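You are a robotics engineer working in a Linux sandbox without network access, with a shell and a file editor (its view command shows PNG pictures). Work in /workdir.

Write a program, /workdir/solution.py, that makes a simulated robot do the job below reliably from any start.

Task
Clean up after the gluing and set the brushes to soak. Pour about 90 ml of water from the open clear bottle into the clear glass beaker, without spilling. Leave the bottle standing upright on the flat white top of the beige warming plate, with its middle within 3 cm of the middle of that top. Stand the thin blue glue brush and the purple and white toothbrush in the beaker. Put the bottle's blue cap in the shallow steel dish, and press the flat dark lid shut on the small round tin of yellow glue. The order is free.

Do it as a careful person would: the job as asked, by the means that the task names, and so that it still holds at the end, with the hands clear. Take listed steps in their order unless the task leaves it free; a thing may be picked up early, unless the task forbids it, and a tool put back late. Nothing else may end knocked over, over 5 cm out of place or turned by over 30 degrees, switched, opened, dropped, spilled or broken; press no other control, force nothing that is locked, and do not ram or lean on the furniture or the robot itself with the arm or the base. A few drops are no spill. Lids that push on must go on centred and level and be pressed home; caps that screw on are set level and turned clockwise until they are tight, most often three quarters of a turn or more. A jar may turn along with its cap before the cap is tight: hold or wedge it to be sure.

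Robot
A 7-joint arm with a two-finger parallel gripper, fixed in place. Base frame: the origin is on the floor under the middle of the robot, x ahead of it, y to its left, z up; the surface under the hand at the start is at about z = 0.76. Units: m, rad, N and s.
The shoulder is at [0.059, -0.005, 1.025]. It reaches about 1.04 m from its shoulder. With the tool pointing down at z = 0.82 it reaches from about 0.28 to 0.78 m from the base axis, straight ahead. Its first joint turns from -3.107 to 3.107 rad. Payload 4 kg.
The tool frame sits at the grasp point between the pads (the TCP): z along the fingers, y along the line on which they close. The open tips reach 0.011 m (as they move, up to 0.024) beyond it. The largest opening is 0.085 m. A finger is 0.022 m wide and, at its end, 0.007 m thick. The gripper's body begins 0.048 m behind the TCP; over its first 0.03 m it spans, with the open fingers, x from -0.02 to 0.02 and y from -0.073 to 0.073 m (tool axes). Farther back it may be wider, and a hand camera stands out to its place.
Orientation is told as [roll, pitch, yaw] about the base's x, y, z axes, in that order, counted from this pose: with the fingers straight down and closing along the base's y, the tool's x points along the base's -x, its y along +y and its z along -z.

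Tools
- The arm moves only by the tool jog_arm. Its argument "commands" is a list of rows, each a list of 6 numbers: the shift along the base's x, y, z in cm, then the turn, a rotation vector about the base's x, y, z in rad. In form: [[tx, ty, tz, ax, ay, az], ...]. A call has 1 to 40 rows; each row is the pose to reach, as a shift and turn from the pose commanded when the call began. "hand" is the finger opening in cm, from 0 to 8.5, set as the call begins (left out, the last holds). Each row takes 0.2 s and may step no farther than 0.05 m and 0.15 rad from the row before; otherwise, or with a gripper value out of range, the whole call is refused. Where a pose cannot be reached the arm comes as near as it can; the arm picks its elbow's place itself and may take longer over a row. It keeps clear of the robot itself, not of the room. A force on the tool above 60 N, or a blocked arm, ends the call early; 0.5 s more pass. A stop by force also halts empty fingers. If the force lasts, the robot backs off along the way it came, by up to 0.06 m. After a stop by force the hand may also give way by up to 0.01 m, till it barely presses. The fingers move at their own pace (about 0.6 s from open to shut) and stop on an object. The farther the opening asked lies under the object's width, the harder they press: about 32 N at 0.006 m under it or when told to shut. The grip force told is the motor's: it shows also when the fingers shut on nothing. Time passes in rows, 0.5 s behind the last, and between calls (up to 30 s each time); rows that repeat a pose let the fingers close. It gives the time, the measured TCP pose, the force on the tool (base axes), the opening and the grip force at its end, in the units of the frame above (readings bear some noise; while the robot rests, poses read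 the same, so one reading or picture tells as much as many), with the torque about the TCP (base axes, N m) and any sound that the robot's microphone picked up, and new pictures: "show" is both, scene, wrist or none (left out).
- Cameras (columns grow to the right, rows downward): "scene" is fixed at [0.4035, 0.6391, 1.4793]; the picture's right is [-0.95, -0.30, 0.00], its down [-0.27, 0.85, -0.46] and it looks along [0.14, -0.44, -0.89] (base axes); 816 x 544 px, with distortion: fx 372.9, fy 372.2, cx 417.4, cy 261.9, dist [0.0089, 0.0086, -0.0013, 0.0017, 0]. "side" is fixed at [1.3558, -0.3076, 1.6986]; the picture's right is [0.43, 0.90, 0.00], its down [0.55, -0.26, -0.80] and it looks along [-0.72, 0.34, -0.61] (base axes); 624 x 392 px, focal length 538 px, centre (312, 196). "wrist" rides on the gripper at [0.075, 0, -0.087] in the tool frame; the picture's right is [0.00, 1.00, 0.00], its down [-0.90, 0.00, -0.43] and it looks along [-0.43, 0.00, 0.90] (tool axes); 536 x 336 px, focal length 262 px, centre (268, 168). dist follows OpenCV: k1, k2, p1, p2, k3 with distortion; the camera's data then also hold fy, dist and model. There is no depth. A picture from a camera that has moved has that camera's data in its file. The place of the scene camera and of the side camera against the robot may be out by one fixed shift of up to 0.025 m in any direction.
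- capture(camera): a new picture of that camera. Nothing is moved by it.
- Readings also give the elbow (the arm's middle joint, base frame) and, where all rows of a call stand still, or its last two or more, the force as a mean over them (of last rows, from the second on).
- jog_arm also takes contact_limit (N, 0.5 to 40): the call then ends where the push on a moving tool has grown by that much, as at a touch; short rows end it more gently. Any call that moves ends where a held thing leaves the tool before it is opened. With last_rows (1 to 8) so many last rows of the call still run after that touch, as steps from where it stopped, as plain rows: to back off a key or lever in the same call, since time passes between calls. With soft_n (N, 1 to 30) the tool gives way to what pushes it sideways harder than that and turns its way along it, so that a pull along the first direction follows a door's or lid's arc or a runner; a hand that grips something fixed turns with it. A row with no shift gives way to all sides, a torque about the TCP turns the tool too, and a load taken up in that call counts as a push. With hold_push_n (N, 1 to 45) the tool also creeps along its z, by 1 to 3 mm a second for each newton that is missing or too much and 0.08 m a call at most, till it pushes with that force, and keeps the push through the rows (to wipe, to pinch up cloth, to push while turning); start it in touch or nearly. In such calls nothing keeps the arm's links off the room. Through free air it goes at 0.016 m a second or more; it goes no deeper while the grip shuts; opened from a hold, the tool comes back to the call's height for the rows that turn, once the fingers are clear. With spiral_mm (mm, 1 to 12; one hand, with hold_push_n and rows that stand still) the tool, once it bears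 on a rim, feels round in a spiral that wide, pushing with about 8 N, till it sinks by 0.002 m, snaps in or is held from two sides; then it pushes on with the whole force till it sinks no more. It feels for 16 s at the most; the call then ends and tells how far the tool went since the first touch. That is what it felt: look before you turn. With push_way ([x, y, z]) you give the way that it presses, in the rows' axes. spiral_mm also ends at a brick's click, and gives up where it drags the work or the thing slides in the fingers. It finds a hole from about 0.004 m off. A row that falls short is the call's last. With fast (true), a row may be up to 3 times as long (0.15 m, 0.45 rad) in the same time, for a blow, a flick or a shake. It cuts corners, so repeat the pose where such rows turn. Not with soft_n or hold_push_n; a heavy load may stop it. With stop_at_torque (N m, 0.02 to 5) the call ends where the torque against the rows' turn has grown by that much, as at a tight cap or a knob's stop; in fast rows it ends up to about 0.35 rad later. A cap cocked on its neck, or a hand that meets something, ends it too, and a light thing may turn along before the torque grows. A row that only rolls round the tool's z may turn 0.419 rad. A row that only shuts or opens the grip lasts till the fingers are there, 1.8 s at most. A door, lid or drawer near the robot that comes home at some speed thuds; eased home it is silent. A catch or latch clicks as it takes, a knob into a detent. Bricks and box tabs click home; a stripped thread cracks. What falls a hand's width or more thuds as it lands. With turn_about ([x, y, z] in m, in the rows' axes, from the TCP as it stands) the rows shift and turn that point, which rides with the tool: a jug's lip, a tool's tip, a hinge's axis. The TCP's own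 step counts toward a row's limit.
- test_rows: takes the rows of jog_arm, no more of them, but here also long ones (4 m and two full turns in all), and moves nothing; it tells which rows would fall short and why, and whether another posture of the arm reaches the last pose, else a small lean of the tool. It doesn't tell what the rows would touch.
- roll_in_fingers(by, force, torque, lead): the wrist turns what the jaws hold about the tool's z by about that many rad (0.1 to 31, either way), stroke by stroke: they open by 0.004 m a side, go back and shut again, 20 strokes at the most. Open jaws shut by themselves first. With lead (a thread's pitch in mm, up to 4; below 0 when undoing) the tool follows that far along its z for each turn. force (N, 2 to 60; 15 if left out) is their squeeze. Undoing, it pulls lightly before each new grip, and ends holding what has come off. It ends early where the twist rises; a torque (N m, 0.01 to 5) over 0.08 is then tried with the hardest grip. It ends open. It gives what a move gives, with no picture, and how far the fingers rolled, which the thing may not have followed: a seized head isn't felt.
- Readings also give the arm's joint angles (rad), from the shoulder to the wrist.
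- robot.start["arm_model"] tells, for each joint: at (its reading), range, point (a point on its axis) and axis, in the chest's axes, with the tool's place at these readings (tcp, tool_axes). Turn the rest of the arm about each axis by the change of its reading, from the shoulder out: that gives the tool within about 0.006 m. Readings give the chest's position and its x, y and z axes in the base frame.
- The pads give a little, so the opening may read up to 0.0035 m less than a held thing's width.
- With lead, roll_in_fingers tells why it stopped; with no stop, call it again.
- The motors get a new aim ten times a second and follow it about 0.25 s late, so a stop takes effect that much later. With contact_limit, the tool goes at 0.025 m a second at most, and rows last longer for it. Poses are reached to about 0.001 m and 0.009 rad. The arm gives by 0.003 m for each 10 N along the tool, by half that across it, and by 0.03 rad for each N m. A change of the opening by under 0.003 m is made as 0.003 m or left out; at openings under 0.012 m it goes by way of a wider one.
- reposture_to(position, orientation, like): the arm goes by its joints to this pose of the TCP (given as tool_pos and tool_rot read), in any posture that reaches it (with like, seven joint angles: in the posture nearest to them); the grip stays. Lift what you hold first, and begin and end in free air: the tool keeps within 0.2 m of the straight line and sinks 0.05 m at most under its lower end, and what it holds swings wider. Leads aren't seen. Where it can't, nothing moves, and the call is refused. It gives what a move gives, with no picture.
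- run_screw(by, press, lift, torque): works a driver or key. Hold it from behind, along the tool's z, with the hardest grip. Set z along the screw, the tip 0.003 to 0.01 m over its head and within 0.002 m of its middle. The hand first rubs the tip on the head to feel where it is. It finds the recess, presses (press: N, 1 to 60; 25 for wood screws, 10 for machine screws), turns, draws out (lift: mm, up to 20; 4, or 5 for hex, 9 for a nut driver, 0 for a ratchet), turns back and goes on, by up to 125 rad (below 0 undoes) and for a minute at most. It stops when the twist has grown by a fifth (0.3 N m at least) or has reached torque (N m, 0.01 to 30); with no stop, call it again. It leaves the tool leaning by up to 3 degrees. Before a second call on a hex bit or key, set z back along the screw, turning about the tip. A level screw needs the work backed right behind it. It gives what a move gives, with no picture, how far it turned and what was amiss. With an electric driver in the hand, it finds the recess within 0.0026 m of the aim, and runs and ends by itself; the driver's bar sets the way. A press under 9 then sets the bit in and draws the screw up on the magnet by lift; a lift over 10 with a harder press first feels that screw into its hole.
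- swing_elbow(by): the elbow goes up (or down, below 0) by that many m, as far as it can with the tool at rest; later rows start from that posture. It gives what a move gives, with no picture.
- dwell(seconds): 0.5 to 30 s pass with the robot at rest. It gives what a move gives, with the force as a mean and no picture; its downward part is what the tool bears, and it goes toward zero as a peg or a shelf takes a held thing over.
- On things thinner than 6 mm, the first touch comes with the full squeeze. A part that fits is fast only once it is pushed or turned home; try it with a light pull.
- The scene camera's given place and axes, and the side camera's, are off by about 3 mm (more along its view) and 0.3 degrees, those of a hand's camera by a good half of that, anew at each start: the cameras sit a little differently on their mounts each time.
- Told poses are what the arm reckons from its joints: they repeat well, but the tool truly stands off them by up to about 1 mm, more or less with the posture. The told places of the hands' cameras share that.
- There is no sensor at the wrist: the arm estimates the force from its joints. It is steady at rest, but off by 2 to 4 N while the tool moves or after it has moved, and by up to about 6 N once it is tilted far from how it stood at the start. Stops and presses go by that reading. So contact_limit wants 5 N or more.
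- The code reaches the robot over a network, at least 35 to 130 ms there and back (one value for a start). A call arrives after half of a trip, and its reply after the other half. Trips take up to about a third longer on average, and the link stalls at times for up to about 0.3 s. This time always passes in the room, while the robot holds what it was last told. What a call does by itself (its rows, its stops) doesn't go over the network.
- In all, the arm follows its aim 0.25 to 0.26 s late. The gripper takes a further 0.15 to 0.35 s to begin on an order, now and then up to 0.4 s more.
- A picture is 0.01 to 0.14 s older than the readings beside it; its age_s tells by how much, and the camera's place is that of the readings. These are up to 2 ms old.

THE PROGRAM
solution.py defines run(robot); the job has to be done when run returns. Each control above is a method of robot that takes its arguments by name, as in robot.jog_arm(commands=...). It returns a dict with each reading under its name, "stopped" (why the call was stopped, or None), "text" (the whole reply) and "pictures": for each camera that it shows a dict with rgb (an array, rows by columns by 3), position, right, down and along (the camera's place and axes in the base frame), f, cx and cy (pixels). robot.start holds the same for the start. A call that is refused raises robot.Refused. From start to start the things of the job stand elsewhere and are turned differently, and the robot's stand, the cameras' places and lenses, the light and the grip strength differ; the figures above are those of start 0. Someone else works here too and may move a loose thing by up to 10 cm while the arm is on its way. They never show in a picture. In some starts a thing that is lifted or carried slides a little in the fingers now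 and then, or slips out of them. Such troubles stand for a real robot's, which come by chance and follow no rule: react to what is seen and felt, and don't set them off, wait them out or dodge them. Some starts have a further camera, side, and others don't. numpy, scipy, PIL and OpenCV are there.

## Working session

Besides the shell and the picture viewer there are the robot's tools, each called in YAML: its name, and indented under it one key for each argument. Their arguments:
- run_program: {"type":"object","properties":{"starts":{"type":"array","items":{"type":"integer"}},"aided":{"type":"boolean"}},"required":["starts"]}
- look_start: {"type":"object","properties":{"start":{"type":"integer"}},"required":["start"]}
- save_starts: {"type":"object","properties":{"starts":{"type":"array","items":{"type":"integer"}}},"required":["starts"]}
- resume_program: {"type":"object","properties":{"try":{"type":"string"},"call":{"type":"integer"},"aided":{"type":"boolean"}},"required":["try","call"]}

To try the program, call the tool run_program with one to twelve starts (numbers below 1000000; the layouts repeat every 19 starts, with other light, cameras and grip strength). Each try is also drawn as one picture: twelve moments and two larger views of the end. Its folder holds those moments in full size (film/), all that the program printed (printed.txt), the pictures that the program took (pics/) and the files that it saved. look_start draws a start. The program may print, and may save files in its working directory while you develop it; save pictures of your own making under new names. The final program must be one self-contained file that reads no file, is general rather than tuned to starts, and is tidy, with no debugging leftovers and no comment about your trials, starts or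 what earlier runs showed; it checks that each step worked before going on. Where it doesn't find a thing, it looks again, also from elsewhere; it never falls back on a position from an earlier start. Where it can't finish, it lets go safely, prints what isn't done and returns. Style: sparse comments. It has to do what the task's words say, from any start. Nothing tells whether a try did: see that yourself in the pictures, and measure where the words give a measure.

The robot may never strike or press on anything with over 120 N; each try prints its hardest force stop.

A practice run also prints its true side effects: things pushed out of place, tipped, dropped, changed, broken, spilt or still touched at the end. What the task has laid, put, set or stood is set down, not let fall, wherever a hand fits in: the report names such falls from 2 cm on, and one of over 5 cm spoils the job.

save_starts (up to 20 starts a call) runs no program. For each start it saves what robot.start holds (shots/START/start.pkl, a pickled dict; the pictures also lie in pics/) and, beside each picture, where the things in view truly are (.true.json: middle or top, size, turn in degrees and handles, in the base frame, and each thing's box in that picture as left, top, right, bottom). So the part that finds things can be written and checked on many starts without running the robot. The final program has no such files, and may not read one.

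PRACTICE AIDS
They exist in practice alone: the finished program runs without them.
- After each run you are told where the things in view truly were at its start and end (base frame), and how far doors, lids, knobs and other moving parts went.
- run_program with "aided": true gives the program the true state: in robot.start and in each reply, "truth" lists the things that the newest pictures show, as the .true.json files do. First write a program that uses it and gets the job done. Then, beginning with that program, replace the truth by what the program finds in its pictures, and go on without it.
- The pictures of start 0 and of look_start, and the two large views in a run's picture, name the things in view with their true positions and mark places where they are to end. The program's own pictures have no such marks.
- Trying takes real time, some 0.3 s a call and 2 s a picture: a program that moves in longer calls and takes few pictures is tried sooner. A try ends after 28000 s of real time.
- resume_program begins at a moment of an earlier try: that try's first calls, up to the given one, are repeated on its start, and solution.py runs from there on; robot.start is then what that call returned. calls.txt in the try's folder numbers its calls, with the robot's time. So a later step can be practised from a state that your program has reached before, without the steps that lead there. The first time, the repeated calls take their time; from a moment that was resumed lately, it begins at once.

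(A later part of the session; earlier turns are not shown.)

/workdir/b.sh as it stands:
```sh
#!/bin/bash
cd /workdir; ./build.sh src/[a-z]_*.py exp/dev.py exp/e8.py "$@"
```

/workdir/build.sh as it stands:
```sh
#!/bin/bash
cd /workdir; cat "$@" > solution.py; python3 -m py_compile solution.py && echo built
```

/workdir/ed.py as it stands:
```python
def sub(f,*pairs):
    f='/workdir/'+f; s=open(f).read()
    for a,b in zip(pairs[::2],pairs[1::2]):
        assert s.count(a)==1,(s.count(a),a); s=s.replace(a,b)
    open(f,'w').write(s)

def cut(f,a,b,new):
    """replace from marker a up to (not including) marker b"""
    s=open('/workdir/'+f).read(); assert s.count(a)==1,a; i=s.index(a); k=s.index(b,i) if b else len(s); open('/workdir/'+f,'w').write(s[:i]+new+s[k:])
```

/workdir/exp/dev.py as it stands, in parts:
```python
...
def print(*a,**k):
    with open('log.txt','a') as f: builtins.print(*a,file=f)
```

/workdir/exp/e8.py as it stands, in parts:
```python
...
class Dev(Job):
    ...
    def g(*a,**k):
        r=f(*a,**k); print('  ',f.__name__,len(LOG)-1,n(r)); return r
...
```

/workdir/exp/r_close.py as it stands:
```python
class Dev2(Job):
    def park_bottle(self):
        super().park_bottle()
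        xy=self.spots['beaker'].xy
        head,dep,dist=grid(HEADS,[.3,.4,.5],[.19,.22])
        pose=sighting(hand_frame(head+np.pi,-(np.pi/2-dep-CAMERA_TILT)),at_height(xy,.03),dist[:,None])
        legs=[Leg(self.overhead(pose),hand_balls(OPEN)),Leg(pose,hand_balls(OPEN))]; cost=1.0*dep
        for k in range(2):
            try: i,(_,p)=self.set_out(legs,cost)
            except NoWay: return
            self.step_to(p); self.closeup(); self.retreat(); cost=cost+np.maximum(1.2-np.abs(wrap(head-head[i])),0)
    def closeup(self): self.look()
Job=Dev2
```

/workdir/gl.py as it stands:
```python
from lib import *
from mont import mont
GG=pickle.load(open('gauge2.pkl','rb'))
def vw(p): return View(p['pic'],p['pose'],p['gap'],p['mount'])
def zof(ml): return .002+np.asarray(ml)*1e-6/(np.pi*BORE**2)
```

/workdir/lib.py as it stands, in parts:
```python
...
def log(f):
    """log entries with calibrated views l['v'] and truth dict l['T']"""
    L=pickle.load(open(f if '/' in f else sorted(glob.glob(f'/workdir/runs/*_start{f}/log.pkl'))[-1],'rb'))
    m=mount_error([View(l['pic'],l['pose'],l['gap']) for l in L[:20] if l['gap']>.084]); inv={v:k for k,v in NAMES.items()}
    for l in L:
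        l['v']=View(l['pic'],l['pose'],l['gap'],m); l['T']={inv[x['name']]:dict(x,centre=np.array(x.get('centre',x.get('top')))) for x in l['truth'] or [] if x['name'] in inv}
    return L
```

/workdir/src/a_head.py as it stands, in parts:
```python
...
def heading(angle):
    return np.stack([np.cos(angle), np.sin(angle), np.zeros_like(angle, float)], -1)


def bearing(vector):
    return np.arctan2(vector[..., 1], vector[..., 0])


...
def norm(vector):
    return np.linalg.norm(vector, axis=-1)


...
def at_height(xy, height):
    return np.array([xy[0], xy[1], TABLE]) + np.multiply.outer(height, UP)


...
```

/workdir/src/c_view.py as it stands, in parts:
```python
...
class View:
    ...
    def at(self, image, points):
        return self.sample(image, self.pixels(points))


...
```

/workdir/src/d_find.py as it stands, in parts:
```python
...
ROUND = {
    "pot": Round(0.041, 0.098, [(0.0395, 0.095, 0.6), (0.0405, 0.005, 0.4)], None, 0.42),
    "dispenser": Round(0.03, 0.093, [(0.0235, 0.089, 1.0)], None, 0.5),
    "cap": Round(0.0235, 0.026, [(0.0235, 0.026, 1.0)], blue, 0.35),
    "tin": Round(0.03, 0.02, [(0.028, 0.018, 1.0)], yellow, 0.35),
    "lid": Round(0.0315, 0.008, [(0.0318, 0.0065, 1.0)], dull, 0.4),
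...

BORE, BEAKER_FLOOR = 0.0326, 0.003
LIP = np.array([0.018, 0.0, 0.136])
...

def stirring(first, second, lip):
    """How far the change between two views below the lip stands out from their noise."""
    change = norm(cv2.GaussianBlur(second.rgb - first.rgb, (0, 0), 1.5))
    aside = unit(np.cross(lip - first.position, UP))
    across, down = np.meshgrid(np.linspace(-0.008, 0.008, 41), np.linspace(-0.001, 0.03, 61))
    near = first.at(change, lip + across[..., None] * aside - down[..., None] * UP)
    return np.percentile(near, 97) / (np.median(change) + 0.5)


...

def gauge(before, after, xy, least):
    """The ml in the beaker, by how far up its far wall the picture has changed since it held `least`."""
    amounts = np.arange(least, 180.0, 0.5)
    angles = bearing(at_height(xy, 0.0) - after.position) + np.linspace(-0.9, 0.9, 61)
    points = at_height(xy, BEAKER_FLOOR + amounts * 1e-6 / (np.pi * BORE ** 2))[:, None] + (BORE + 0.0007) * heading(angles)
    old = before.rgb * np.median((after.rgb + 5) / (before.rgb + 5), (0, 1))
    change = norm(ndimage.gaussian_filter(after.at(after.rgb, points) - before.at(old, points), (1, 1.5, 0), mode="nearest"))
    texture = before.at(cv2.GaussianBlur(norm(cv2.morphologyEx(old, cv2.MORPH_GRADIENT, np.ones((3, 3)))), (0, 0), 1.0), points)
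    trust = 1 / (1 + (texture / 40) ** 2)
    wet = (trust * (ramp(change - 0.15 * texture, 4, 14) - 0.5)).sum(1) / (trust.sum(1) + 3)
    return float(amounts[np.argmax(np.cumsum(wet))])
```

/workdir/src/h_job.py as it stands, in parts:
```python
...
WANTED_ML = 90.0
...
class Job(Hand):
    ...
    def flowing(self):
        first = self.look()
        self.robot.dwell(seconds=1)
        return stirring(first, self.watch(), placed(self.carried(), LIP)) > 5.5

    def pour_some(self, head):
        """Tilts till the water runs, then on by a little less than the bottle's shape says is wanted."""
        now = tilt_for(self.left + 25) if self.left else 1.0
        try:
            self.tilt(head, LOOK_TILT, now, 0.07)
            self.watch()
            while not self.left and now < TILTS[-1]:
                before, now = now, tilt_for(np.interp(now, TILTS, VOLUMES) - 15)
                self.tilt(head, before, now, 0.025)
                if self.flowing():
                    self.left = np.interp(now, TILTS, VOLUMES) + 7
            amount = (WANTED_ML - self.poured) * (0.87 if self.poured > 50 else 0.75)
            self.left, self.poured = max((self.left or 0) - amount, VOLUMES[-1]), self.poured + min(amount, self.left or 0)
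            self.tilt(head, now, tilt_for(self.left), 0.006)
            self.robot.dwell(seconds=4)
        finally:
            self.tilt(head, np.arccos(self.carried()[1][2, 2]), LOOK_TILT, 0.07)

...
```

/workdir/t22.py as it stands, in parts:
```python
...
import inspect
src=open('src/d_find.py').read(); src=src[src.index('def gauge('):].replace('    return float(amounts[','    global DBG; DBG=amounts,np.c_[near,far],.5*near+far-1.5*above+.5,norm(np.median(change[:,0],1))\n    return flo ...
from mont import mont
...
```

```bash
cd /workdir && cat > /tmp/e2.py <<'EOF'
from ed import *
sub('src/d_find.py',
'BORE, BEAKER_FLOOR = 0.0326, 0.003','BORE, BEAKER_WALL, BEAKER_FLOOR = 0.0326, 0.0345, 0.002',
'''def stirring(first, second, lip):
    """How far the change between two views below the lip stands out from their noise."""
    change = norm(cv2.GaussianBlur(second.rgb - first.rgb, (0, 0), 1.5))
''','''def exposed_like(view, other):
    return view.rgb * np.median((other.rgb + 5) / (view.rgb + 5), (0, 1))


def stirring(first, second, lip):
    """How far the change between two views below the lip stands out from their noise."""
    change = norm(cv2.GaussianBlur(second.rgb - exposed_like(first, second), (0, 0), 1.5))
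''',
'''def gauge(before, after, xy, least):
    """The ml in the beaker, by how far up its far wall the picture has changed since it held `least`."""
    amounts = np.arange(least, 180.0, 0.5)
    angles = bearing(at_height(xy, 0.0) - after.position) + np.linspace(-0.9, 0.9, 61)
    points = at_height(xy, BEAKER_FLOOR + amounts * 1e-6 / (np.pi * BORE ** 2))[:, None] + (BORE + 0.0007) * heading(angles)
    old = before.rgb * np.median((after.rgb + 5) / (before.rgb + 5), (0, 1))
''','''def beaker_middle(views, xy, way):
    """The beaker's place along the way of sight, more exactly, by the dark line of its near rim."""
    trials = at_height(xy, ROUND["beaker"].height) + np.linspace(-0.003, 0.003, 61)[:, None] * heading(way)
    arc, darkness = heading(way + np.linspace(-1.1, 1.1, 61)), 0
    for view in views:
        grey = np.log(cv2.GaussianBlur(view.rgb.mean(-1), (0, 0), 0.7) + 10)
        inner, rim, outer = (view.at(grey, trials[:, None] - (BEAKER_WALL + off) * arc) for off in (-0.002, 0, 0.002))
        darkness = darkness + np.tanh((np.minimum(inner, outer) - rim) / 0.15).mean(1)
    return trials[np.argmax(darkness), :2]


def gauge(before, after, xy, least):
    """The ml in the beaker, by how far up its far wall the picture has changed since it held `least`."""
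    amounts, way = np.arange(least, 180.0, 0.5), bearing(at_height(xy, 0.0) - after.position)
    levels = at_height(beaker_middle([before, after], xy, way), BEAKER_FLOOR + amounts * 1e-6 / (np.pi * BORE ** 2))
    points, old = levels[:, None] + BEAKER_WALL * heading(way + np.linspace(-0.9, 0.9, 61)), exposed_like(before, after)
''')
sub('src/h_job.py','LIP)) > 5.5','LIP)) > 10',
'''            amount = (WANTED_ML - self.poured) * (0.87 if self.poured > 50 else 0.75)
''','''            missing = WANTED_ML - self.poured
            amount = 0.7 * missing if missing > 45 else 0.95 * missing - 3
''')
EOF
PYTHONPATH=. python3 /tmp/e2.py && cat > t72.py <<'EOF'
from gl import *
e=[]
for s,d in GG.items():
    b=vw(d['before']); g=[gauge(b,vw(a),a['spots']['beaker'][0],0) for a,_ in d['after']]; e.append(g[-1]-d['true']); print(s,g,[x for _,x in d['after']],round(d['true']))
print(np.mean(e),np.std(e))
EOF
python3 t72.py
```

```text
017_start50000 [58.0, 81.5] [64.0, 88.5] 86
017_start50001 [56.5, 88.0] [61.0, 92.0] 86
017_start50002 [58.0, 91.0] [58.0, 91.0] 96
017_start50003 [77.0, 89.0] [77.5, 90.5] 83
017_start50004 [60.5, 86.5] [64.5, 90.0] 82
017_start50005 [82.0, 85.5] [84.0, 88.0] 85
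017_start50006 [62.0, 90.5] [62.5, 91.0] 87
017_start50008 [0.0, 64.5, 84.5] [0.0, 71.5, 92.0] 82
017_start50009 [66.5, 84.5] [74.0, 90.5] 89
017_start50010 [66.0, 85.0] [71.0, 90.5] 86
017_start50011 [45.0, 78.0] [54.5, 87.5] 81
020_start60001 [71.5, 84.0] [75.0, 87.5] 83
020_start60009 [52.5, 86.0, 96.0] [50.0, 82.0, 93.5] 96
020_start61000 [65.5, 88.5] [66.5, 89.5] 83
020_start61001 [66.5, 83.5] [70.0, 90.0] 89
020_start61002 [67.5, 91.5] [64.0, 87.5] 98
020_start61003 [63.5, 93.0] [60.0, 90.0] 93
020_start61004 [70.5, 92.0] [74.0, 94.0] 91
020_start61005 [70.0, 94.5] [67.5, 92.5] 92
020_start61006 [92.5] [96.5] 89
020_start61007 [63.5, 94.0] [60.5, 92.0] 93
020_start61008 [77.0, 93.0] [78.5, 95.5] 93
020_start61009 [0.0, 65.5, 88.0] [0.0, 67.0, 89.0] 88
0.24347826086956806 3.4328988367617908
```

```bash
cd /workdir && ./b.sh exp/r_close.py
```

```text
built
```

run_program:
  starts: [61002,61006,62000,62001,62002,62003,62004,62005,62006,62007,62008,62009]
  aided: true

```text
start 61002: the program ran to its end; ended at 570 s after 287 calls; force stops 0; side effects: none; picture: runs/021_start61002/film.png
truly, at the start (base frame, m): rinse bottle middle [0.225, 0.214, 0.828], turned -115.0 degrees; lab beaker middle [0.254, 0.345, 0.807], turned 69.0 degrees; warming plate top [0.497, -0.13, 0.834], turned -90.0 degrees; glue brush middle [0.546, 0.294, 0.766], turned -13.0 degrees; toothbrush middle [0.29, 0.44, 0.765], turned 0.0 degrees; cap middle [0.43, 0.42, 0.773], turned -90.0 degrees; screw dish middle [0.385, 0.3, 0.774], turned -90.0 degrees; tin of ultraviolet glue middle [0.659, 0.194, 0.77], turned 85.0 degrees; cell charger plug middle [0.218, 0.1, 0.865], turned 90.0 degrees; warming plate plug middle [0.218, -0.1, 0.865],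 turned 90.0 degrees; cell charger cord middle [0.303, 0.082, 0.775]; cell charger middle [0.497, 0.07, 0.774], turned 90.0 degrees; cell charger key middle [0.548, 0.103, 0.786], slid to -0.0 (shut 0.0, open 0.002); warming plate middle [0.497, -0.13, 0.797], turned 90.0 degrees; glue tin lid middle [0.45, 0.19, 0.764], turned -90.0 degrees; warming plate cord middle [0.308, -0.119, 0.774]
truly, at the end (base frame, m): rinse bottle middle [0.496, -0.127, 0.902], turned 90.0 degrees; lab beaker middle [0.255, 0.345, 0.807], turned 69.0 degrees; warming plate top [0.497, -0.13, 0.834], turned -90.0 degrees; glue brush middle [0.248, 0.351, 0.825], turned 8.0 degrees; toothbrush middle [0.276, 0.333, 0.847], turned 162.0 degrees; cap middle [0.385, 0.3, 0.782], turned -180.0 degrees; screw dish middle [0.385, 0.3, 0.774], turned -90.0 degrees; tin of ultraviolet glue middle [0.652, 0.196, 0.77], turned 83.0 degrees; cell charger plug middle [0.218, 0.1, 0.865], turned 90.0 degrees; black wiping cloth middle [0.345, 0.552, 0.772], its own corners [[0.283, 0.58, 0.764], [0.294, 0.529, 0.782], [0.388, 0.519, 0.791], [0.41, 0.543, 0.76]], 36% lying open; cell charger cord middle [0.303, 0.082, 0.775]; alcohol dish middle [0.56, 0.38, 0.844], slid to -0.0 (shut 0.0, open 0.007)
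truly, parts that move: cell charger key slides from 0 (shut) to 2 (open) mm: -0 at the start, -0 to -0 on the way, -0 at the end; alcohol dish slides from 0 (shut) to 7 (open) mm: -0 at the start, -0 to -0 on the way, -0 at the end; warming plate key slides from 0 (shut) to 2 (open) mm: -0 at the start, -0 to -0 on the way, -0 at the end; warming plate dial turns from -90 (shut) to 90 (open) degrees: -90 at the start, -90 to -90 on the way, -90 at the end; ultraviolet box lid turns from 0 (shut) to 100 (open) degrees: -0 at the start, -0 to -0 on the way, -0 at the end; screen cleaner spray trigger turns from 0 (shut) to 20 (open) degrees: -0 at the start, -0 to -0 on the way, -0 at the end; ultraviolet lamp box key slides from 0 (shut) to 2 (open) mm: -0 at the start, -0 to -0 on the way, -0 at the end
The job is done.

start 61006: the program ran to its end; ended at 554 s after 295 calls; force stops 0; side effects: none; picture: runs/021_start61006/film.png
truly, at the start (base frame, m): rinse bottle middle [0.267, 0.22, 0.828], turned -4.0 degrees; lab beaker middle [0.223, 0.407, 0.807], turned -60.0 degrees; warming plate top [0.497, -0.08, 0.834], turned -90.0 degrees; glue brush middle [0.716, 0.301, 0.766], turned 149.0 degrees; toothbrush middle [0.29, 0.49, 0.765], turned 0.0 degrees; cap middle [0.43, 0.47, 0.773], turned -90.0 degrees; screw dish middle [0.417, 0.373, 0.774], turned -97.0 degrees; tin of ultraviolet glue middle [0.769, 0.401, 0.77], turned -52.0 degrees; cell charger plug middle [0.218, 0.15, 0.865], turned 90.0 degrees; warming plate plug middle [0.218, -0.05, 0.865], turned 90.0 degrees; cell charger cord middle [0.303, 0.132, 0.775]; cell charger middle [0.497, 0.12, 0.774], turned 90.0 degrees; cell charger key middle [0.548,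 0.153, 0.786], slid to -0.0 (shut 0.0, open 0.002); glue tin lid middle [0.45, 0.24, 0.764], turned -90.0 degrees; tool pot middle [0.555, 0.238, 0.809], turned -90.0 degrees; warming plate cord middle [0.308, -0.069, 0.774]
truly, at the end (base frame, m): rinse bottle middle [0.497, -0.078, 0.902], turned -130.0 degrees; lab beaker middle [0.223, 0.407, 0.807], turned -60.0 degrees; warming plate top [0.497, -0.08, 0.834], turned -90.0 degrees; glue brush middle [0.217, 0.409, 0.825], turned -2.0 degrees; toothbrush middle [0.201, 0.396, 0.847], turned -2.0 degrees; cap middle [0.417, 0.372, 0.782], turned -60.0 degrees; screw dish middle [0.417, 0.373, 0.774], turned -97.0 degrees; tin of ultraviolet glue middle [0.773, 0.398, 0.77], turned -50.0 degrees; cell charger plug middle [0.218, 0.15, 0.865], turned 90.0 degrees; black wiping cloth middle [0.345, 0.602, 0.772], its own corners [[0.283, 0.63, 0.764], [0.294, 0.579, 0.782], [0.388, 0.569, 0.791], [0.41, 0.593, 0.76]], 36% lying open; cell charger cord middle [0.303, 0.132, 0.775]
truly, parts that move: cell charger key slides from 0 (shut) to 2 (open) mm: -0 at the start, -0 to -0 on the way, -0 at the end; alcohol dish slides from 0 (shut) to 7 (open) mm: -0 at the start, -0 to -0 on the way, -0 at the end; warming plate dial turns from -90 (shut) to 90 (open) degrees: -90 at the start, -90 to -90 on the way, -90 at the end; ultraviolet box lid turns from 0 (shut) to 100 (open) degrees: -0 at the start, -0 to -0 on the way, -0 at the end; screen cleaner spray trigger turns from 0 (shut) to 20 (open) degrees: -0 at the start, -0 to -0 on the way, -0 at the end; warming plate key slides from 0 (shut) to 2 (open) mm: -0 at the start, -0 to -0 on the way, -0 at the end; ultraviolet lamp box key slides from 0 (shut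) to 2 (open) mm: -0 at the start, -0 to -0 on the way, -0 at the end
The job is done.

start 62000: the program ran to its end; ended at 515 s after 266 calls; force stops 0; side effects: none; picture: runs/021_start62000/film.png
truly, at the start (base frame, m): rinse bottle middle [0.4, 0.162, 0.828], turned -140.0 degrees; lab beaker middle [0.269, 0.289, 0.807], turned 74.0 degrees; warming plate top [0.547, -0.13, 0.834], turned -90.0 degrees; glue brush middle [0.543, 0.388, 0.766], turned -85.0 degrees; toothbrush middle [0.34, 0.44, 0.765], turned 0.0 degrees; cap middle [0.48, 0.42, 0.773], turned -90.0 degrees; screw dish middle [0.444, 0.306, 0.774], turned 50.0 degrees; tin of ultraviolet glue middle [0.716, 0.095, 0.77], turned 63.0 degrees; cell charger plug middle [0.268, 0.1, 0.865], turned 90.0 degrees; warming plate plug middle [0.268, -0.1, 0.865], turned 90.0 degrees; cell charger cord middle [0.353, 0.082, 0.775]; warming plate cord middle [0.358, -0.119, 0.774]; cell charger middle [0.547, 0.07, 0.774], turned 90.0 degrees; warming plate middle [0.547, -0.13, 0.797], turned 90.0 degrees; cell charger key middle [0.598, 0.103, 0.786], slid to -0.0 (shut 0.0, open 0.002); glue tin lid middle [0.5, 0.19, 0.764], turned -90.0 degrees
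truly, at the end (base frame, m): rinse bottle middle [0.547, -0.13, 0.902], turned 130.0 degrees; lab beaker middle [0.269, 0.289, 0.807], turned 74.0 degrees; warming plate top [0.547, -0.13, 0.834], turned -90.0 degrees; glue brush middle [0.261, 0.29, 0.824], turned -26.0 degrees; toothbrush middle [0.255, 0.313, 0.848], turned -32.0 degrees; cap middle [0.444, 0.304, 0.782], turned 60.0 degrees; screw dish middle [0.444, 0.306, 0.774], turned 50.0 degrees; tin of ultraviolet glue middle [0.72, 0.097, 0.77], turned 63.0 degrees; cell charger plug middle [0.268, 0.1, 0.865], turned 90.0 degrees; cell charger cord middle [0.353, 0.082, 0.775]; black wiping cloth middle [0.395, 0.552, 0.772], its own corners [[0.333, 0.58, 0.764], [0.344, 0.529, 0.782], [0.438, 0.519, 0.791], [0.46, 0.543, 0.76]], 36% lying open
truly, parts that move: cell charger key slides from 0 (shut) to 2 (open) mm: -0 at the start, -0 to -0 on the way, -0 at the end; alcohol dish slides from 0 (shut) to 7 (open) mm: -0 at the start, -0 to -0 on the way, -0 at the end; warming plate dial turns from -90 (shut) to 90 (open) degrees: -90 at the start, -90 to -90 on the way, -90 at the end; ultraviolet box lid turns from 0 (shut) to 100 (open) degrees: -0 at the start, -0 to -0 on the way, -0 at the end; screen cleaner spray trigger turns from 0 (shut) to 20 (open) degrees: -0 at the start, -0 to -0 on the way, -0 at the end; warming plate key slides from 0 (shut) to 2 (open) mm: -0 at the start, -0 to -0 on the way, -0 at the end; ultraviolet lamp box key slides from 0 (shut) to 2 (open) mm: -0 at the start, -0 to -0 on the way, -0 at the end
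The job is done.

start 62001: the program ran to its end; ended at 564 s after 297 calls; force stops 0; side effects: none; picture: runs/021_start62001/film.png
truly, at the start (base frame, m): rinse bottle middle [0.321, 0.047, 0.828], turned -15.0 degrees; lab beaker middle [0.27, 0.392, 0.807], turned -90.0 degrees; warming plate top [0.497, -0.08, 0.834], turned -90.0 degrees; glue brush middle [0.664, 0.204, 0.766], turned -52.0 degrees; toothbrush middle [0.299, 0.495, 0.765], turned 17.0 degrees; cap middle [0.43, 0.47, 0.773], turned -90.0 degrees; screw dish middle [0.329, 0.259, 0.774], turned -54.0 degrees; tin of ultraviolet glue middle [0.721, 0.338, 0.77], turned -163.0 degrees; warming plate middle [0.497, -0.08, 0.797], turned 90.0 degrees; warming plate plug middle [0.218, -0.05, 0.865], turned 90.0 degrees; warming plate dial middle [0.57, -0.058, 0.791], turned to -90.0 degrees (shut -90.0, open 90.0); cell charger middle [0.497, 0.12, 0.774], turned 90.0 degrees; cell charger key middle [0.548, 0.153, 0.786], slid to -0.0 (shut 0.0, open 0.002); cell charger plug middle [0.218, 0.15, 0.865], turned 90.0 degrees; warming plate cord middle [0.308, -0.069, 0.774]; cell charger cord middle [0.303, 0.132, 0.775]
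truly, at the end (base frame, m): rinse bottle middle [0.5, -0.076, 0.902], turned -89.0 degrees; lab beaker middle [0.27, 0.392, 0.807], turned -90.0 degrees; warming plate top [0.497, -0.08, 0.834], turned -90.0 degrees; glue brush middle [0.265, 0.396, 0.824], turned -22.0 degrees; toothbrush middle [0.245, 0.385, 0.848], turned -15.0 degrees; cap middle [0.33, 0.26, 0.783], turned -15.0 degrees; screw dish middle [0.329, 0.259, 0.774], turned -54.0 degrees; tin of ultraviolet glue middle [0.723, 0.334, 0.77], turned -164.0 degrees; cell charger plug middle [0.218, 0.15, 0.865], turned 90.0 degrees; cell charger cord middle [0.303, 0.132, 0.775]; black wiping cloth middle [0.345, 0.602, 0.772], its own corners [[0.283, 0.63, 0.764], [0.294, 0.579, 0.782], [0.388, 0.569, 0.791], [0.41, 0.593, 0.76]], 36% lying open; alcohol dish middle [0.56, 0.43, 0.844], slid to -0.0 (shut 0.0, open 0.007)
truly, parts that move: warming plate dial turns from -90 (shut) to 90 (open) degrees: -90 at the start, -90 to -90 on the way, -90 at the end; cell charger key slides from 0 (shut) to 2 (open) mm: -0 at the start, -0 to -0 on the way, -0 at the end; alcohol dish slides from 0 (shut) to 7 (open) mm: -0 at the start, -0 to -0 on the way, -0 at the end; ultraviolet box lid turns from 0 (shut) to 100 (open) degrees: -0 at the start, -0 to -0 on the way, -0 at the end; screen cleaner spray trigger turns from 0 (shut) to 20 (open) degrees: -0 at the start, -0 to -0 on the way, -0 at the end; warming plate key slides from 0 (shut) to 2 (open) mm: -0 at the start, -0 to -0 on the way, -0 at the end; ultraviolet lamp box key slides from 0 (shut) to 2 (open) mm: -0 at the start, -0 to -0 on the way, -0 at the end
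The job is done.

start 62002: the program ran to its end; ended at 601 s after 292 calls; force stops 0; side effects: none; picture: runs/021_start62002/film.png
truly, at the start (base frame, m): rinse bottle middle [0.264, 0.294, 0.828], turned 59.0 degrees; lab beaker middle [0.253, 0.394, 0.807], turned 179.0 degrees; warming plate top [0.497, -0.03, 0.834], turned -90.0 degrees; glue brush middle [0.475, 0.57, 0.766], turned -88.0 degrees; toothbrush middle [0.269, 0.552, 0.765], turned -144.0 degrees; cap middle [0.43, 0.52, 0.773], turned -90.0 degrees; screw dish middle [0.385, 0.4, 0.774], turned -90.0 degrees; tin of ultraviolet glue middle [0.643, 0.516, 0.77], turned -144.0 degrees; cell charger plug middle [0.218, 0.2, 0.865], turned 90.0 degrees
truly, at the end (base frame, m): rinse bottle middle [0.496, -0.03, 0.902], turned -46.0 degrees; lab beaker middle [0.253, 0.394, 0.807], turned 179.0 degrees; warming plate top [0.497, -0.03, 0.834], turned -90.0 degrees; glue brush middle [0.246, 0.401, 0.824], turned -20.0 degrees; toothbrush middle [0.226, 0.391, 0.848], turned -17.0 degrees; cap middle [0.386, 0.399, 0.782], turned 60.0 degrees; screw dish middle [0.385, 0.4, 0.774], turned -90.0 degrees; tin of ultraviolet glue middle [0.641, 0.518, 0.77], turned -143.0 degrees; cell charger plug middle [0.218, 0.2, 0.865], turned 90.0 degrees; cell charger cord middle [0.303, 0.182, 0.775]; warming plate plug middle [0.218, 0.0, 0.865], turned 90.0 degrees
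truly, parts that move: cell charger key slides from 0 (shut) to 2 (open) mm: -0 at the start, -0 to -0 on the way, -0 at the end; alcohol dish slides from 0 (shut) to 7 (open) mm: -0 at the start, -0 to -0 on the way, -0 at the end; warming plate dial turns from -90 (shut) to 90 (open) degrees: -90 at the start, -90 to -90 on the way, -90 at the end; ultraviolet box lid turns from 0 (shut) to 100 (open) degrees: -0 at the start, -0 to -0 on the way, -0 at the end; screen cleaner spray trigger turns from 0 (shut) to 20 (open) degrees: -0 at the start, -0 to -0 on the way, -0 at the end; warming plate key slides from 0 (shut) to 2 (open) mm: -0 at the start, -0 to -0 on the way, -0 at the end; ultraviolet lamp box key slides from 0 (shut) to 2 (open) mm: -0 at the start, -0 to -0 on the way, -0 at the end
The job is done.

start 62003: the program ran to its end; ended at 621 s after 292 calls; force stops 0; side effects: none; picture: runs/021_start62003/film.png
truly, at the start (base frame, m): rinse bottle middle [0.452, 0.37, 0.828], turned -175.0 degrees; lab beaker middle [0.219, 0.595, 0.807], turned -72.0 degrees; warming plate top [0.497, -0.08, 0.834], turned -90.0 degrees; glue brush middle [0.64, 0.461, 0.766], turned -103.0 degrees; toothbrush middle [0.286, 0.479, 0.765], turned 5.0 degrees; cap middle [0.43, 0.47, 0.773], turned -90.0 degrees; screw dish middle [0.344, 0.362, 0.774], turned 173.0 degrees; tin of ultraviolet glue middle [0.658, 0.191, 0.77], turned -89.0 degrees; tool pot middle [0.555, 0.238, 0.809], turned -90.0 degrees; alcohol dish middle [0.56, 0.43, 0.844], slid to -0.0 (shut 0.0, open 0.007); glue tin lid middle [0.45, 0.24, 0.764], turned -90.0 degrees; cell charger key middle [0.548, 0.153, 0.786], slid to -0.0 (shut 0.0, open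 0.002); cell charger middle [0.497, 0.12, 0.774], turned 90.0 degrees; cell charger plug middle [0.218, 0.15, 0.865], turned 90.0 degrees; alcohol dispenser middle [0.56, 0.43, 0.797], turned -90.0 degrees; cell charger cord middle [0.303, 0.132, 0.775]
truly, at the end (base frame, m): rinse bottle middle [0.497, -0.081, 0.902], turned 119.0 degrees; lab beaker middle [0.219, 0.595, 0.807], turned -72.0 degrees; warming plate top [0.497, -0.08, 0.834], turned -90.0 degrees; glue brush middle [0.226, 0.595, 0.825], turned 172.0 degrees; toothbrush middle [0.24, 0.579, 0.847], turned 172.0 degrees; cap middle [0.345, 0.362, 0.782], turned 75.0 degrees; screw dish middle [0.344, 0.362, 0.774], turned 173.0 degrees; tin of ultraviolet glue middle [0.655, 0.192, 0.77], turned -89.0 degrees; black wiping cloth middle [0.345, 0.602, 0.772], its own corners [[0.283, 0.63, 0.764], [0.294, 0.579, 0.782], [0.388, 0.569, 0.791], [0.41, 0.593, 0.76]], 36% lying open; teal screwdriver middle [0.349, 0.805, 0.768], turned 13.0 degrees
truly, parts that move: alcohol dish slides from 0 (shut) to 7 (open) mm: -0 at the start, -0 to -0 on the way, -0 at the end; cell charger key slides from 0 (shut) to 2 (open) mm: -0 at the start, -0 to -0 on the way, -0 at the end; warming plate dial turns from -90 (shut) to 90 (open) degrees: -90 at the start, -90 to -90 on the way, -90 at the end; ultraviolet box lid turns from 0 (shut) to 100 (open) degrees: -0 at the start, -0 to -0 on the way, -0 at the end; screen cleaner spray trigger turns from 0 (shut) to 20 (open) degrees: -0 at the start, -0 to -0 on the way, -0 at the end; warming plate key slides from 0 (shut) to 2 (open) mm: -0 at the start, -0 to -0 on the way, -0 at the end; ultraviolet lamp box key slides from 0 (shut) to 2 (open) mm: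 -0 at the start, -0 to -0 on the way, -0 at the end
The job is done.

start 62004: the program ran to its end; ended at 596 s after 318 calls; force stops 0; side effects: none; picture: runs/021_start62004/film.png
truly, at the start (base frame, m): rinse bottle middle [0.303, -0.398, 0.828], turned -129.0 degrees; lab beaker middle [0.271, -0.188, 0.807], turned -107.0 degrees; warming plate top [0.547, -0.53, 0.834], turned -90.0 degrees; glue brush middle [0.589, -0.134, 0.766], turned -17.0 degrees; toothbrush middle [0.34, 0.04, 0.765], turned 0.0 degrees; cap middle [0.48, 0.02, 0.773], turned -90.0 degrees; screw dish middle [0.435, -0.1, 0.774], turned -90.0 degrees; tin of ultraviolet glue middle [0.771, 0.025, 0.77], turned -119.0 degrees; alcohol dish middle [0.61, -0.02, 0.844], slid to -0.0 (shut 0.0, open 0.007); black wiping cloth middle [0.395, 0.152, 0.772], its own corners [[0.333, 0.18, 0.764], [0.344, 0.129, 0.782], [0.438, 0.119, 0.791], [0.46, 0.143, 0.76]], 36% lying open; alcohol dispenser middle [0.61, -0.02, 0.797], turned -90.0 degrees; blue back cover middle [0.585, 0.201, 0.761], turned 178.0 degrees
truly, at the end (base frame, m): rinse bottle middle [0.547, -0.528, 0.902], turned 1.0 degrees; lab beaker middle [0.271, -0.188, 0.807], turned -107.0 degrees; warming plate top [0.547, -0.53, 0.834], turned -90.0 degrees; glue brush middle [0.264, -0.192, 0.825], turned 41.0 degrees; toothbrush middle [0.26, -0.213, 0.847], turned 41.0 degrees; cap middle [0.436, -0.101, 0.785], turned -44.0 degrees; screw dish middle [0.435, -0.1, 0.774], turned -90.0 degrees; tin of ultraviolet glue middle [0.774, 0.021, 0.77], turned -120.0 degrees; cell charger plug middle [0.268, -0.3, 0.865], turned 90.0 degrees; cell charger cord middle [0.353, -0.318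, 0.775]; black wiping cloth middle [0.398, 0.157, 0.77], its own corners [[0.335, 0.181, 0.765], [0.348, 0.134, 0.785], [0.433, 0.138, 0.767], [0.461, 0.147, 0.76]], 38% lying open; warming plate plug middle [0.268, -0.5, 0.865], turned 90.0 degrees; alcohol dish middle [0.61, -0.02, 0.844], slid to -0.0 (shut 0.0, open 0.007)
truly, parts that move: alcohol dish slides from 0 (shut) to 7 (open) mm: -0 at the start, -0 to -0 on the way, -0 at the end; cell charger key slides from 0 (shut) to 2 (open) mm: -0 at the start, -0 to -0 on the way, -0 at the end; flex cable end turns from -100 (shut) to 100 (open) degrees: -0 at the start, -0 to -0 on the way, -0 at the end; warming plate key slides from 0 (shut) to 2 (open) mm: -0 at the start, -0 to -0 on the way, -0 at the end; warming plate dial turns from -90 (shut) to 90 (open) degrees: -90 at the start, -90 to -90 on the way, -90 at the end; screen cleaner spray trigger turns from 0 (shut) to 20 (open) degrees: -0 at the start, -0 to -0 on the way, -0 at the end; ultraviolet box lid turns from 0 (shut) to 100 (open) degrees: -0 at the start, -0 to -0 on the way, -0 at the end
The job is done.

start 62005: the program ran to its end; ended at 513 s after 266 calls; force stops 0; side effects: none; picture: runs/021_start62005/film.png
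truly, at the start (base frame, m): rinse bottle middle [0.385, -0.215, 0.828], turned -118.0 degrees; lab beaker middle [0.295, 0.12, 0.807], turned -135.0 degrees; warming plate top [0.547, -0.33, 0.834], turned -90.0 degrees; glue brush middle [0.595, 0.1, 0.766], turned 13.0 degrees; toothbrush middle [0.339, 0.266, 0.765], turned -4.0 degrees; cap middle [0.48, 0.22, 0.773], turned -90.0 degrees; screw dish middle [0.435, 0.1, 0.774], turned -90.0 degrees; tin of ultraviolet glue middle [0.815, 0.188, 0.77], turned -60.0 degrees; cell charger plug middle [0.268, -0.1, 0.865], turned 90.0 degrees; alcohol dish middle [0.61, 0.18, 0.844], slid to -0.0 (shut 0.0, open 0.007); black wiping cloth middle [0.395, 0.352, 0.772], its own corners [[0.333, 0.38, 0.764], [0.344, 0.329, 0.782], [0.438, 0.319, 0.791], [0.46, 0.343, 0.76]], 36% lying open; alcohol dispenser middle [0.61, 0.18, 0.797], turned -90.0 degrees; glue tin lid middle [0.5, -0.01, 0.764], turned -90.0 degrees
truly, at the end (base frame, m): rinse bottle middle [0.547, -0.331, 0.902], turned -66.0 degrees; lab beaker middle [0.295, 0.12, 0.807], turned -135.0 degrees; warming plate top [0.547, -0.33, 0.834], turned -90.0 degrees; glue brush middle [0.291, 0.125, 0.824], turned -47.0 degrees; toothbrush middle [0.271, 0.128, 0.847], turned -46.0 degrees; cap middle [0.435, 0.099, 0.782], turned -165.0 degrees; screw dish middle [0.435, 0.1, 0.774], turned -90.0 degrees; tin of ultraviolet glue middle [0.817, 0.184, 0.77], turned -59.0 degrees; cell charger plug middle [0.268, -0.1, 0.865], turned 90.0 degrees; black wiping cloth middle [0.395, 0.352, 0.772], its own corners [[0.333, 0.38, 0.764], [0.344, 0.329, 0.782], [0.438, 0.319, 0.791], [0.46, 0.343, 0.76]], 36% lying open; alcohol dish middle [0.61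, 0.18, 0.844], slid to -0.0 (shut 0.0, open 0.007); cell charger cord middle [0.353, -0.118, 0.775]; alcohol dispenser middle [0.61, 0.18, 0.797], turned -90.0 degrees
truly, parts that move: alcohol dish slides from 0 (shut) to 7 (open) mm: -0 at the start, -0 to -0 on the way, -0 at the end; cell charger key slides from 0 (shut) to 2 (open) mm: -0 at the start, -0 to -0 on the way, -0 at the end; warming plate key slides from 0 (shut) to 2 (open) mm: -0 at the start, -0 to -0 on the way, -0 at the end; ultraviolet box lid turns from 0 (shut) to 100 (open) degrees: -0 at the start, -0 to -0 on the way, -0 at the end; warming plate dial turns from -90 (shut) to 90 (open) degrees: -90 at the start, -90 to -90 on the way, -90 at the end; flex cable end turns from -100 (shut) to 100 (open) degrees: -0 at the start, -0 to -0 on the way, -0 at the end; screen cleaner spray trigger turns from 0 (shut) to 20 (open) degrees: -0 at the start, -0 to -0 on the way, -0 at the end; ultraviolet lamp box key slides from 0 (shut) to 2 (open) mm: -0 at the start, -0 to -0 on the way, -0 at the end
The job is done.

start 62006: the program ran to its end; ended at 622 s after 306 calls; force stops 0; side effects: none; picture: runs/021_start62006/film.png
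truly, at the start (base frame, m): rinse bottle middle [0.326, 0.062, 0.828], turned -62.0 degrees; lab beaker middle [0.33, 0.221, 0.807], turned -178.0 degrees; warming plate top [0.597, -0.28, 0.834], turned -90.0 degrees; glue brush middle [0.765, 0.251, 0.766], turned -132.0 degrees; toothbrush middle [0.39, 0.29, 0.765], turned 0.0 degrees; cap middle [0.53, 0.27, 0.773], turned -90.0 degrees; screw dish middle [0.443, 0.049, 0.774], turned 9.0 degrees; tin of ultraviolet glue middle [0.766, -0.011, 0.77], turned 38.0 degrees; alcohol dish middle [0.66, 0.23, 0.844], slid to -0.0 (shut 0.0, open 0.007); black wiping cloth middle [0.445, 0.403, 0.772], its own corners [[0.383, 0.43, 0.764], [0.394, 0.379, 0.782], [0.488, 0.369, 0.791], [0.51, 0.393, 0.76]], 36% lying open; cell charger plug middle [0.318, -0.05, 0.865], turned 90.0 degrees; alcohol dispenser middle [0.66, 0.23, 0.797], turned -90.0 degrees; glue tin lid middle [0.55, 0.04, 0.764], turned -90.0 degrees
truly, at the end (base frame, m): rinse bottle middle [0.597, -0.282, 0.902], turned -4.0 degrees; lab beaker middle [0.33, 0.221, 0.807], turned -178.0 degrees; warming plate top [0.597, -0.28, 0.834], turned -90.0 degrees; glue brush middle [0.321, 0.225, 0.825], turned -58.0 degrees; toothbrush middle [0.324, 0.245, 0.847], turned -59.0 degrees; cap middle [0.444, 0.05, 0.782], turned -149.0 degrees; screw dish middle [0.443, 0.049, 0.774], turned 9.0 degrees; tin of ultraviolet glue middle [0.768, -0.006, 0.77], turned 38.0 degrees; cell charger plug middle [0.318, -0.05, 0.865], turned 90.0 degrees; black wiping cloth middle [0.445, 0.403, 0.772], its own corners [[0.383, 0.43, 0.764], [0.394, 0.379, 0.782], [0.488, 0.369, 0.791], [0.51, 0.393, 0.76]], 36% lying open
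truly, parts that move: alcohol dish slides from 0 (shut) to 7 (open) mm: -0 at the start, -0 to -0 on the way, -0 at the end; cell charger key slides from 0 (shut) to 2 (open) mm: -0 at the start, -0 to -0 on the way, -0 at the end; ultraviolet box lid turns from 0 (shut) to 100 (open) degrees: -0 at the start, -0 to -0 on the way, -0 at the end; warming plate dial turns from -90 (shut) to 90 (open) degrees: -90 at the start, -90 to -90 on the way, -90 at the end; warming plate key slides from 0 (shut) to 2 (open) mm: -0 at the start, -0 to -0 on the way, -0 at the end; screen cleaner spray trigger turns from 0 (shut) to 20 (open) degrees: -0 at the start, -0 to -0 on the way, -0 at the end; ultraviolet lamp box key slides from 0 (shut) to 2 (open) mm: -0 at the start, -0 to -0 on the way, -0 at the end
The job is done.

start 62007: the program ran to its end; ended at 547 s after 279 calls; force stops 0; side effects: none; picture: runs/021_start62007/film.png
truly, at the start (base frame, m): rinse bottle middle [0.306, 0.19, 0.828], turned 71.0 degrees; lab beaker middle [0.269, 0.357, 0.807], turned -60.0 degrees; warming plate top [0.547, -0.13, 0.834], turned -90.0 degrees; glue brush middle [0.584, 0.278, 0.766], turned 0.0 degrees; toothbrush middle [0.34, 0.44, 0.765], turned 0.0 degrees; cap middle [0.48, 0.42, 0.773], turned -90.0 degrees; screw dish middle [0.394, 0.312, 0.774], turned -105.0 degrees; tin of ultraviolet glue middle [0.76, 0.137, 0.77], turned -55.0 degrees; cell charger plug middle [0.268, 0.1, 0.865], turned 90.0 degrees; black wiping cloth middle [0.395, 0.552, 0.772], its own corners [[0.333, 0.58, 0.764], [0.344, 0.529, 0.782], [0.438, 0.519, 0.791], [0.46, 0.543, 0.76]], 36% lying open; alcohol dish middle [0.61, 0.38, 0.844], slid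 to -0.0 (shut 0.0, open 0.007); white glue crumb middle [0.485, 0.564, 0.761], turned -90.0 degrees
truly, at the end (base frame, m): rinse bottle middle [0.548, -0.13, 0.902], turned -94.0 degrees; lab beaker middle [0.269, 0.357, 0.807], turned -60.0 degrees; warming plate top [0.547, -0.13, 0.834], turned -90.0 degrees; glue brush middle [0.26, 0.364, 0.827], turned -24.0 degrees; toothbrush middle [0.246, 0.351, 0.848], turned -13.0 degrees; cap middle [0.394, 0.312, 0.782], turned 75.0 degrees; screw dish middle [0.394, 0.312, 0.774], turned -105.0 degrees; tin of ultraviolet glue middle [0.76, 0.133, 0.77], turned -55.0 degrees; cell charger plug middle [0.268, 0.1, 0.865], turned 90.0 degrees; cell charger cord middle [0.353, 0.082, 0.775]; black wiping cloth middle [0.395, 0.552, 0.772], its own corners [[0.333, 0.58, 0.764], [0.344, 0.529, 0.782], [0.438, 0.519, 0.791], [0.46, 0.543, 0.76]], 36% lying open
truly, parts that move: alcohol dish slides from 0 (shut) to 7 (open) mm: -0 at the start, -0 to -0 on the way, -0 at the end; cell charger key slides from 0 (shut) to 2 (open) mm: -0 at the start, -0 to -0 on the way, -0 at the end; warming plate dial turns from -90 (shut) to 90 (open) degrees: -90 at the start, -90 to -90 on the way, -90 at the end; ultraviolet box lid turns from 0 (shut) to 100 (open) degrees: -0 at the start, -0 to -0 on the way, -0 at the end; screen cleaner spray trigger turns from 0 (shut) to 20 (open) degrees: -0 at the start, -0 to -0 on the way, -0 at the end; warming plate key slides from 0 (shut) to 2 (open) mm: -0 at the start, -0 to -0 on the way, -0 at the end; ultraviolet lamp box key slides from 0 (shut) to 2 (open) mm: -0 at the start, -0 to -0 on the way, -0 at the end
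The job is done.

start 62008: the program ran to its end; ended at 615 s after 288 calls; force stops 0; side effects: none; picture: runs/021_start62008/film.png
truly, at the start (base frame, m): rinse bottle middle [0.345, 0.227, 0.828], turned -66.0 degrees; lab beaker middle [0.235, 0.367, 0.807], turned 164.0 degrees; warming plate top [0.497, -0.08, 0.834], turned -90.0 degrees; glue brush middle [0.631, 0.4, 0.766], turned -103.0 degrees; toothbrush middle [0.287, 0.499, 0.765], turned -177.0 degrees; cap middle [0.43, 0.47, 0.773], turned -90.0 degrees; screw dish middle [0.365, 0.381, 0.774], turned -94.0 degrees; tin of ultraviolet glue middle [0.725, 0.298, 0.77], turned 72.0 degrees; cell charger plug middle [0.218, 0.15, 0.865], turned 90.0 degrees; alcohol dish middle [0.56, 0.43, 0.844], slid to -0.0 (shut 0.0, open 0.007); glue tin lid middle [0.45, 0.24, 0.764], turned -90.0 degrees; tool pot middle [0.555, 0.238, 0.809], turned -90.0 degrees; cell charger cord middle [0.303, 0.132, 0.775]; alcohol dispenser middle [0.56, 0.43, 0.797], turned -90.0 degrees; cell charger key middle [0.548, 0.153, 0.786], slid to -0.0 (shut 0.0, open 0.002); cell charger middle [0.497, 0.12, 0.774], turned 90.0 degrees
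truly, at the end (base frame, m): rinse bottle middle [0.497, -0.08, 0.902], turned -150.0 degrees; lab beaker middle [0.235, 0.367, 0.807], turned 164.0 degrees; warming plate top [0.497, -0.08, 0.834], turned -90.0 degrees; glue brush middle [0.228, 0.374, 0.825], turned -20.0 degrees; toothbrush middle [0.208, 0.367, 0.847], turned -20.0 degrees; cap middle [0.365, 0.381, 0.782], turned 75.0 degrees; screw dish middle [0.365, 0.381, 0.774], turned -94.0 degrees; tin of ultraviolet glue middle [0.731, 0.302, 0.77], turned 70.0 degrees; cell charger plug middle [0.218, 0.15, 0.865], turned 90.0 degrees; cell charger cord middle [0.303, 0.132, 0.775]; warming plate plug middle [0.218, -0.05, 0.865], turned 90.0 degrees; black wiping cloth middle [0.345, 0.602, 0.772], its own corners [[0.283, 0.63, 0.764], [0.294, 0.579, 0.782], [0.388, 0.569, 0.791], [0.41, 0.593, 0.76]], 36% lying open
truly, parts that move: alcohol dish slides from 0 (shut) to 7 (open) mm: -0 at the start, -0 to -0 on the way, -0 at the end; cell charger key slides from 0 (shut) to 2 (open) mm: -0 at the start, -0 to -0 on the way, -0 at the end; warming plate key slides from 0 (shut) to 2 (open) mm: -0 at the start, -0 to -0 on the way, -0 at the end; warming plate dial turns from -90 (shut) to 90 (open) degrees: -90 at the start, -90 to -90 on the way, -90 at the end; ultraviolet box lid turns from 0 (shut) to 100 (open) degrees: -0 at the start, -0 to -0 on the way, -0 at the end; ultraviolet lamp box key slides from 0 (shut) to 2 (open) mm: -0 at the start, -0 to -0 on the way, -0 at the end; screen cleaner spray trigger turns from 0 (shut) to 20 (open) degrees: -0 at the start, -0 to -0 on the way, -0 at the end
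The job is done.

start 62009: the program ran to its end; ended at 1119 s after 795 calls; force stops 0; side effects: none; picture: runs/021_start62009/film.png
truly, at the start (base frame, m): rinse bottle middle [0.225, 0.214, 0.828], turned -115.0 degrees; lab beaker middle [0.254, 0.345, 0.807], turned 69.0 degrees; warming plate top [0.497, -0.13, 0.834], turned -90.0 degrees; glue brush middle [0.546, 0.294, 0.766], turned -13.0 degrees; toothbrush middle [0.29, 0.44, 0.765], turned 0.0 degrees; cap middle [0.43, 0.42, 0.773], turned -90.0 degrees; screw dish middle [0.385, 0.3, 0.774], turned -90.0 degrees; tin of ultraviolet glue middle [0.659, 0.194, 0.77], turned 85.0 degrees; cell charger plug middle [0.218, 0.1, 0.865], turned 90.0 degrees; cell charger cord middle [0.303, 0.082, 0.775]; glue tin lid middle [0.45, 0.19, 0.764], turned -90.0 degrees; alcohol dish middle [0.56, 0.38, 0.844], slid to -0.0 (shut 0.0, open 0.007)
truly, at the end (base frame, m): rinse bottle middle [0.498, -0.129, 0.902], turned 90.0 degrees; lab beaker middle [0.255, 0.345, 0.807], turned 69.0 degrees; warming plate top [0.497, -0.13, 0.834], turned -90.0 degrees; glue brush middle [0.261, 0.364, 0.828], turned -40.0 degrees; toothbrush middle [0.241, 0.362, 0.847], turned -47.0 degrees; cap middle [0.386, 0.3, 0.782], turned -150.0 degrees; screw dish middle [0.385, 0.3, 0.774], turned -90.0 degrees; tin of ultraviolet glue middle [0.657, 0.198, 0.77], turned 84.0 degrees; warming plate middle [0.497, -0.13, 0.797], turned 90.0 degrees; warming plate dial middle [0.57, -0.108, 0.791], turned to -90.0 degrees (shut -90.0, open 90.0); warming plate plug middle [0.218, -0.1, 0.865], turned 90.0 degrees; cell charger middle [0.497, 0.07, 0.774], turned 90.0 degrees; cell charger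 key middle [0.548, 0.103, 0.786], slid to -0.0 (shut 0.0, open 0.002); warming plate cord middle [0.308, -0.119, 0.774]; cell charger plug middle [0.218, 0.1, 0.865], turned 90.0 degrees; cell charger cord middle [0.303, 0.082, 0.775]
truly, parts that move: alcohol dish slides from 0 (shut) to 7 (open) mm: -0 at the start, -0 to -0 on the way, -0 at the end; cell charger key slides from 0 (shut) to 2 (open) mm: -0 at the start, -0 to -0 on the way, -0 at the end; warming plate dial turns from -90 (shut) to 90 (open) degrees: -90 at the start, -90 to -90 on the way, -90 at the end; ultraviolet box lid turns from 0 (shut) to 100 (open) degrees: -0 at the start, -0 to -0 on the way, -0 at the end; ultraviolet lamp box key slides from 0 (shut) to 2 (open) mm: -0 at the start, -0 to -0 on the way, -0 at the end; warming plate key slides from 0 (shut) to 2 (open) mm: -0 at the start, -0 to -0 on the way, -0 at the end; screen cleaner spray trigger turns from 0 (shut) to 20 (open) degrees: -0 at the start, -0 to -0 on the way, -0 at the end
Not done: stand the glue brush in the beaker; stand the toothbrush in the beaker
```

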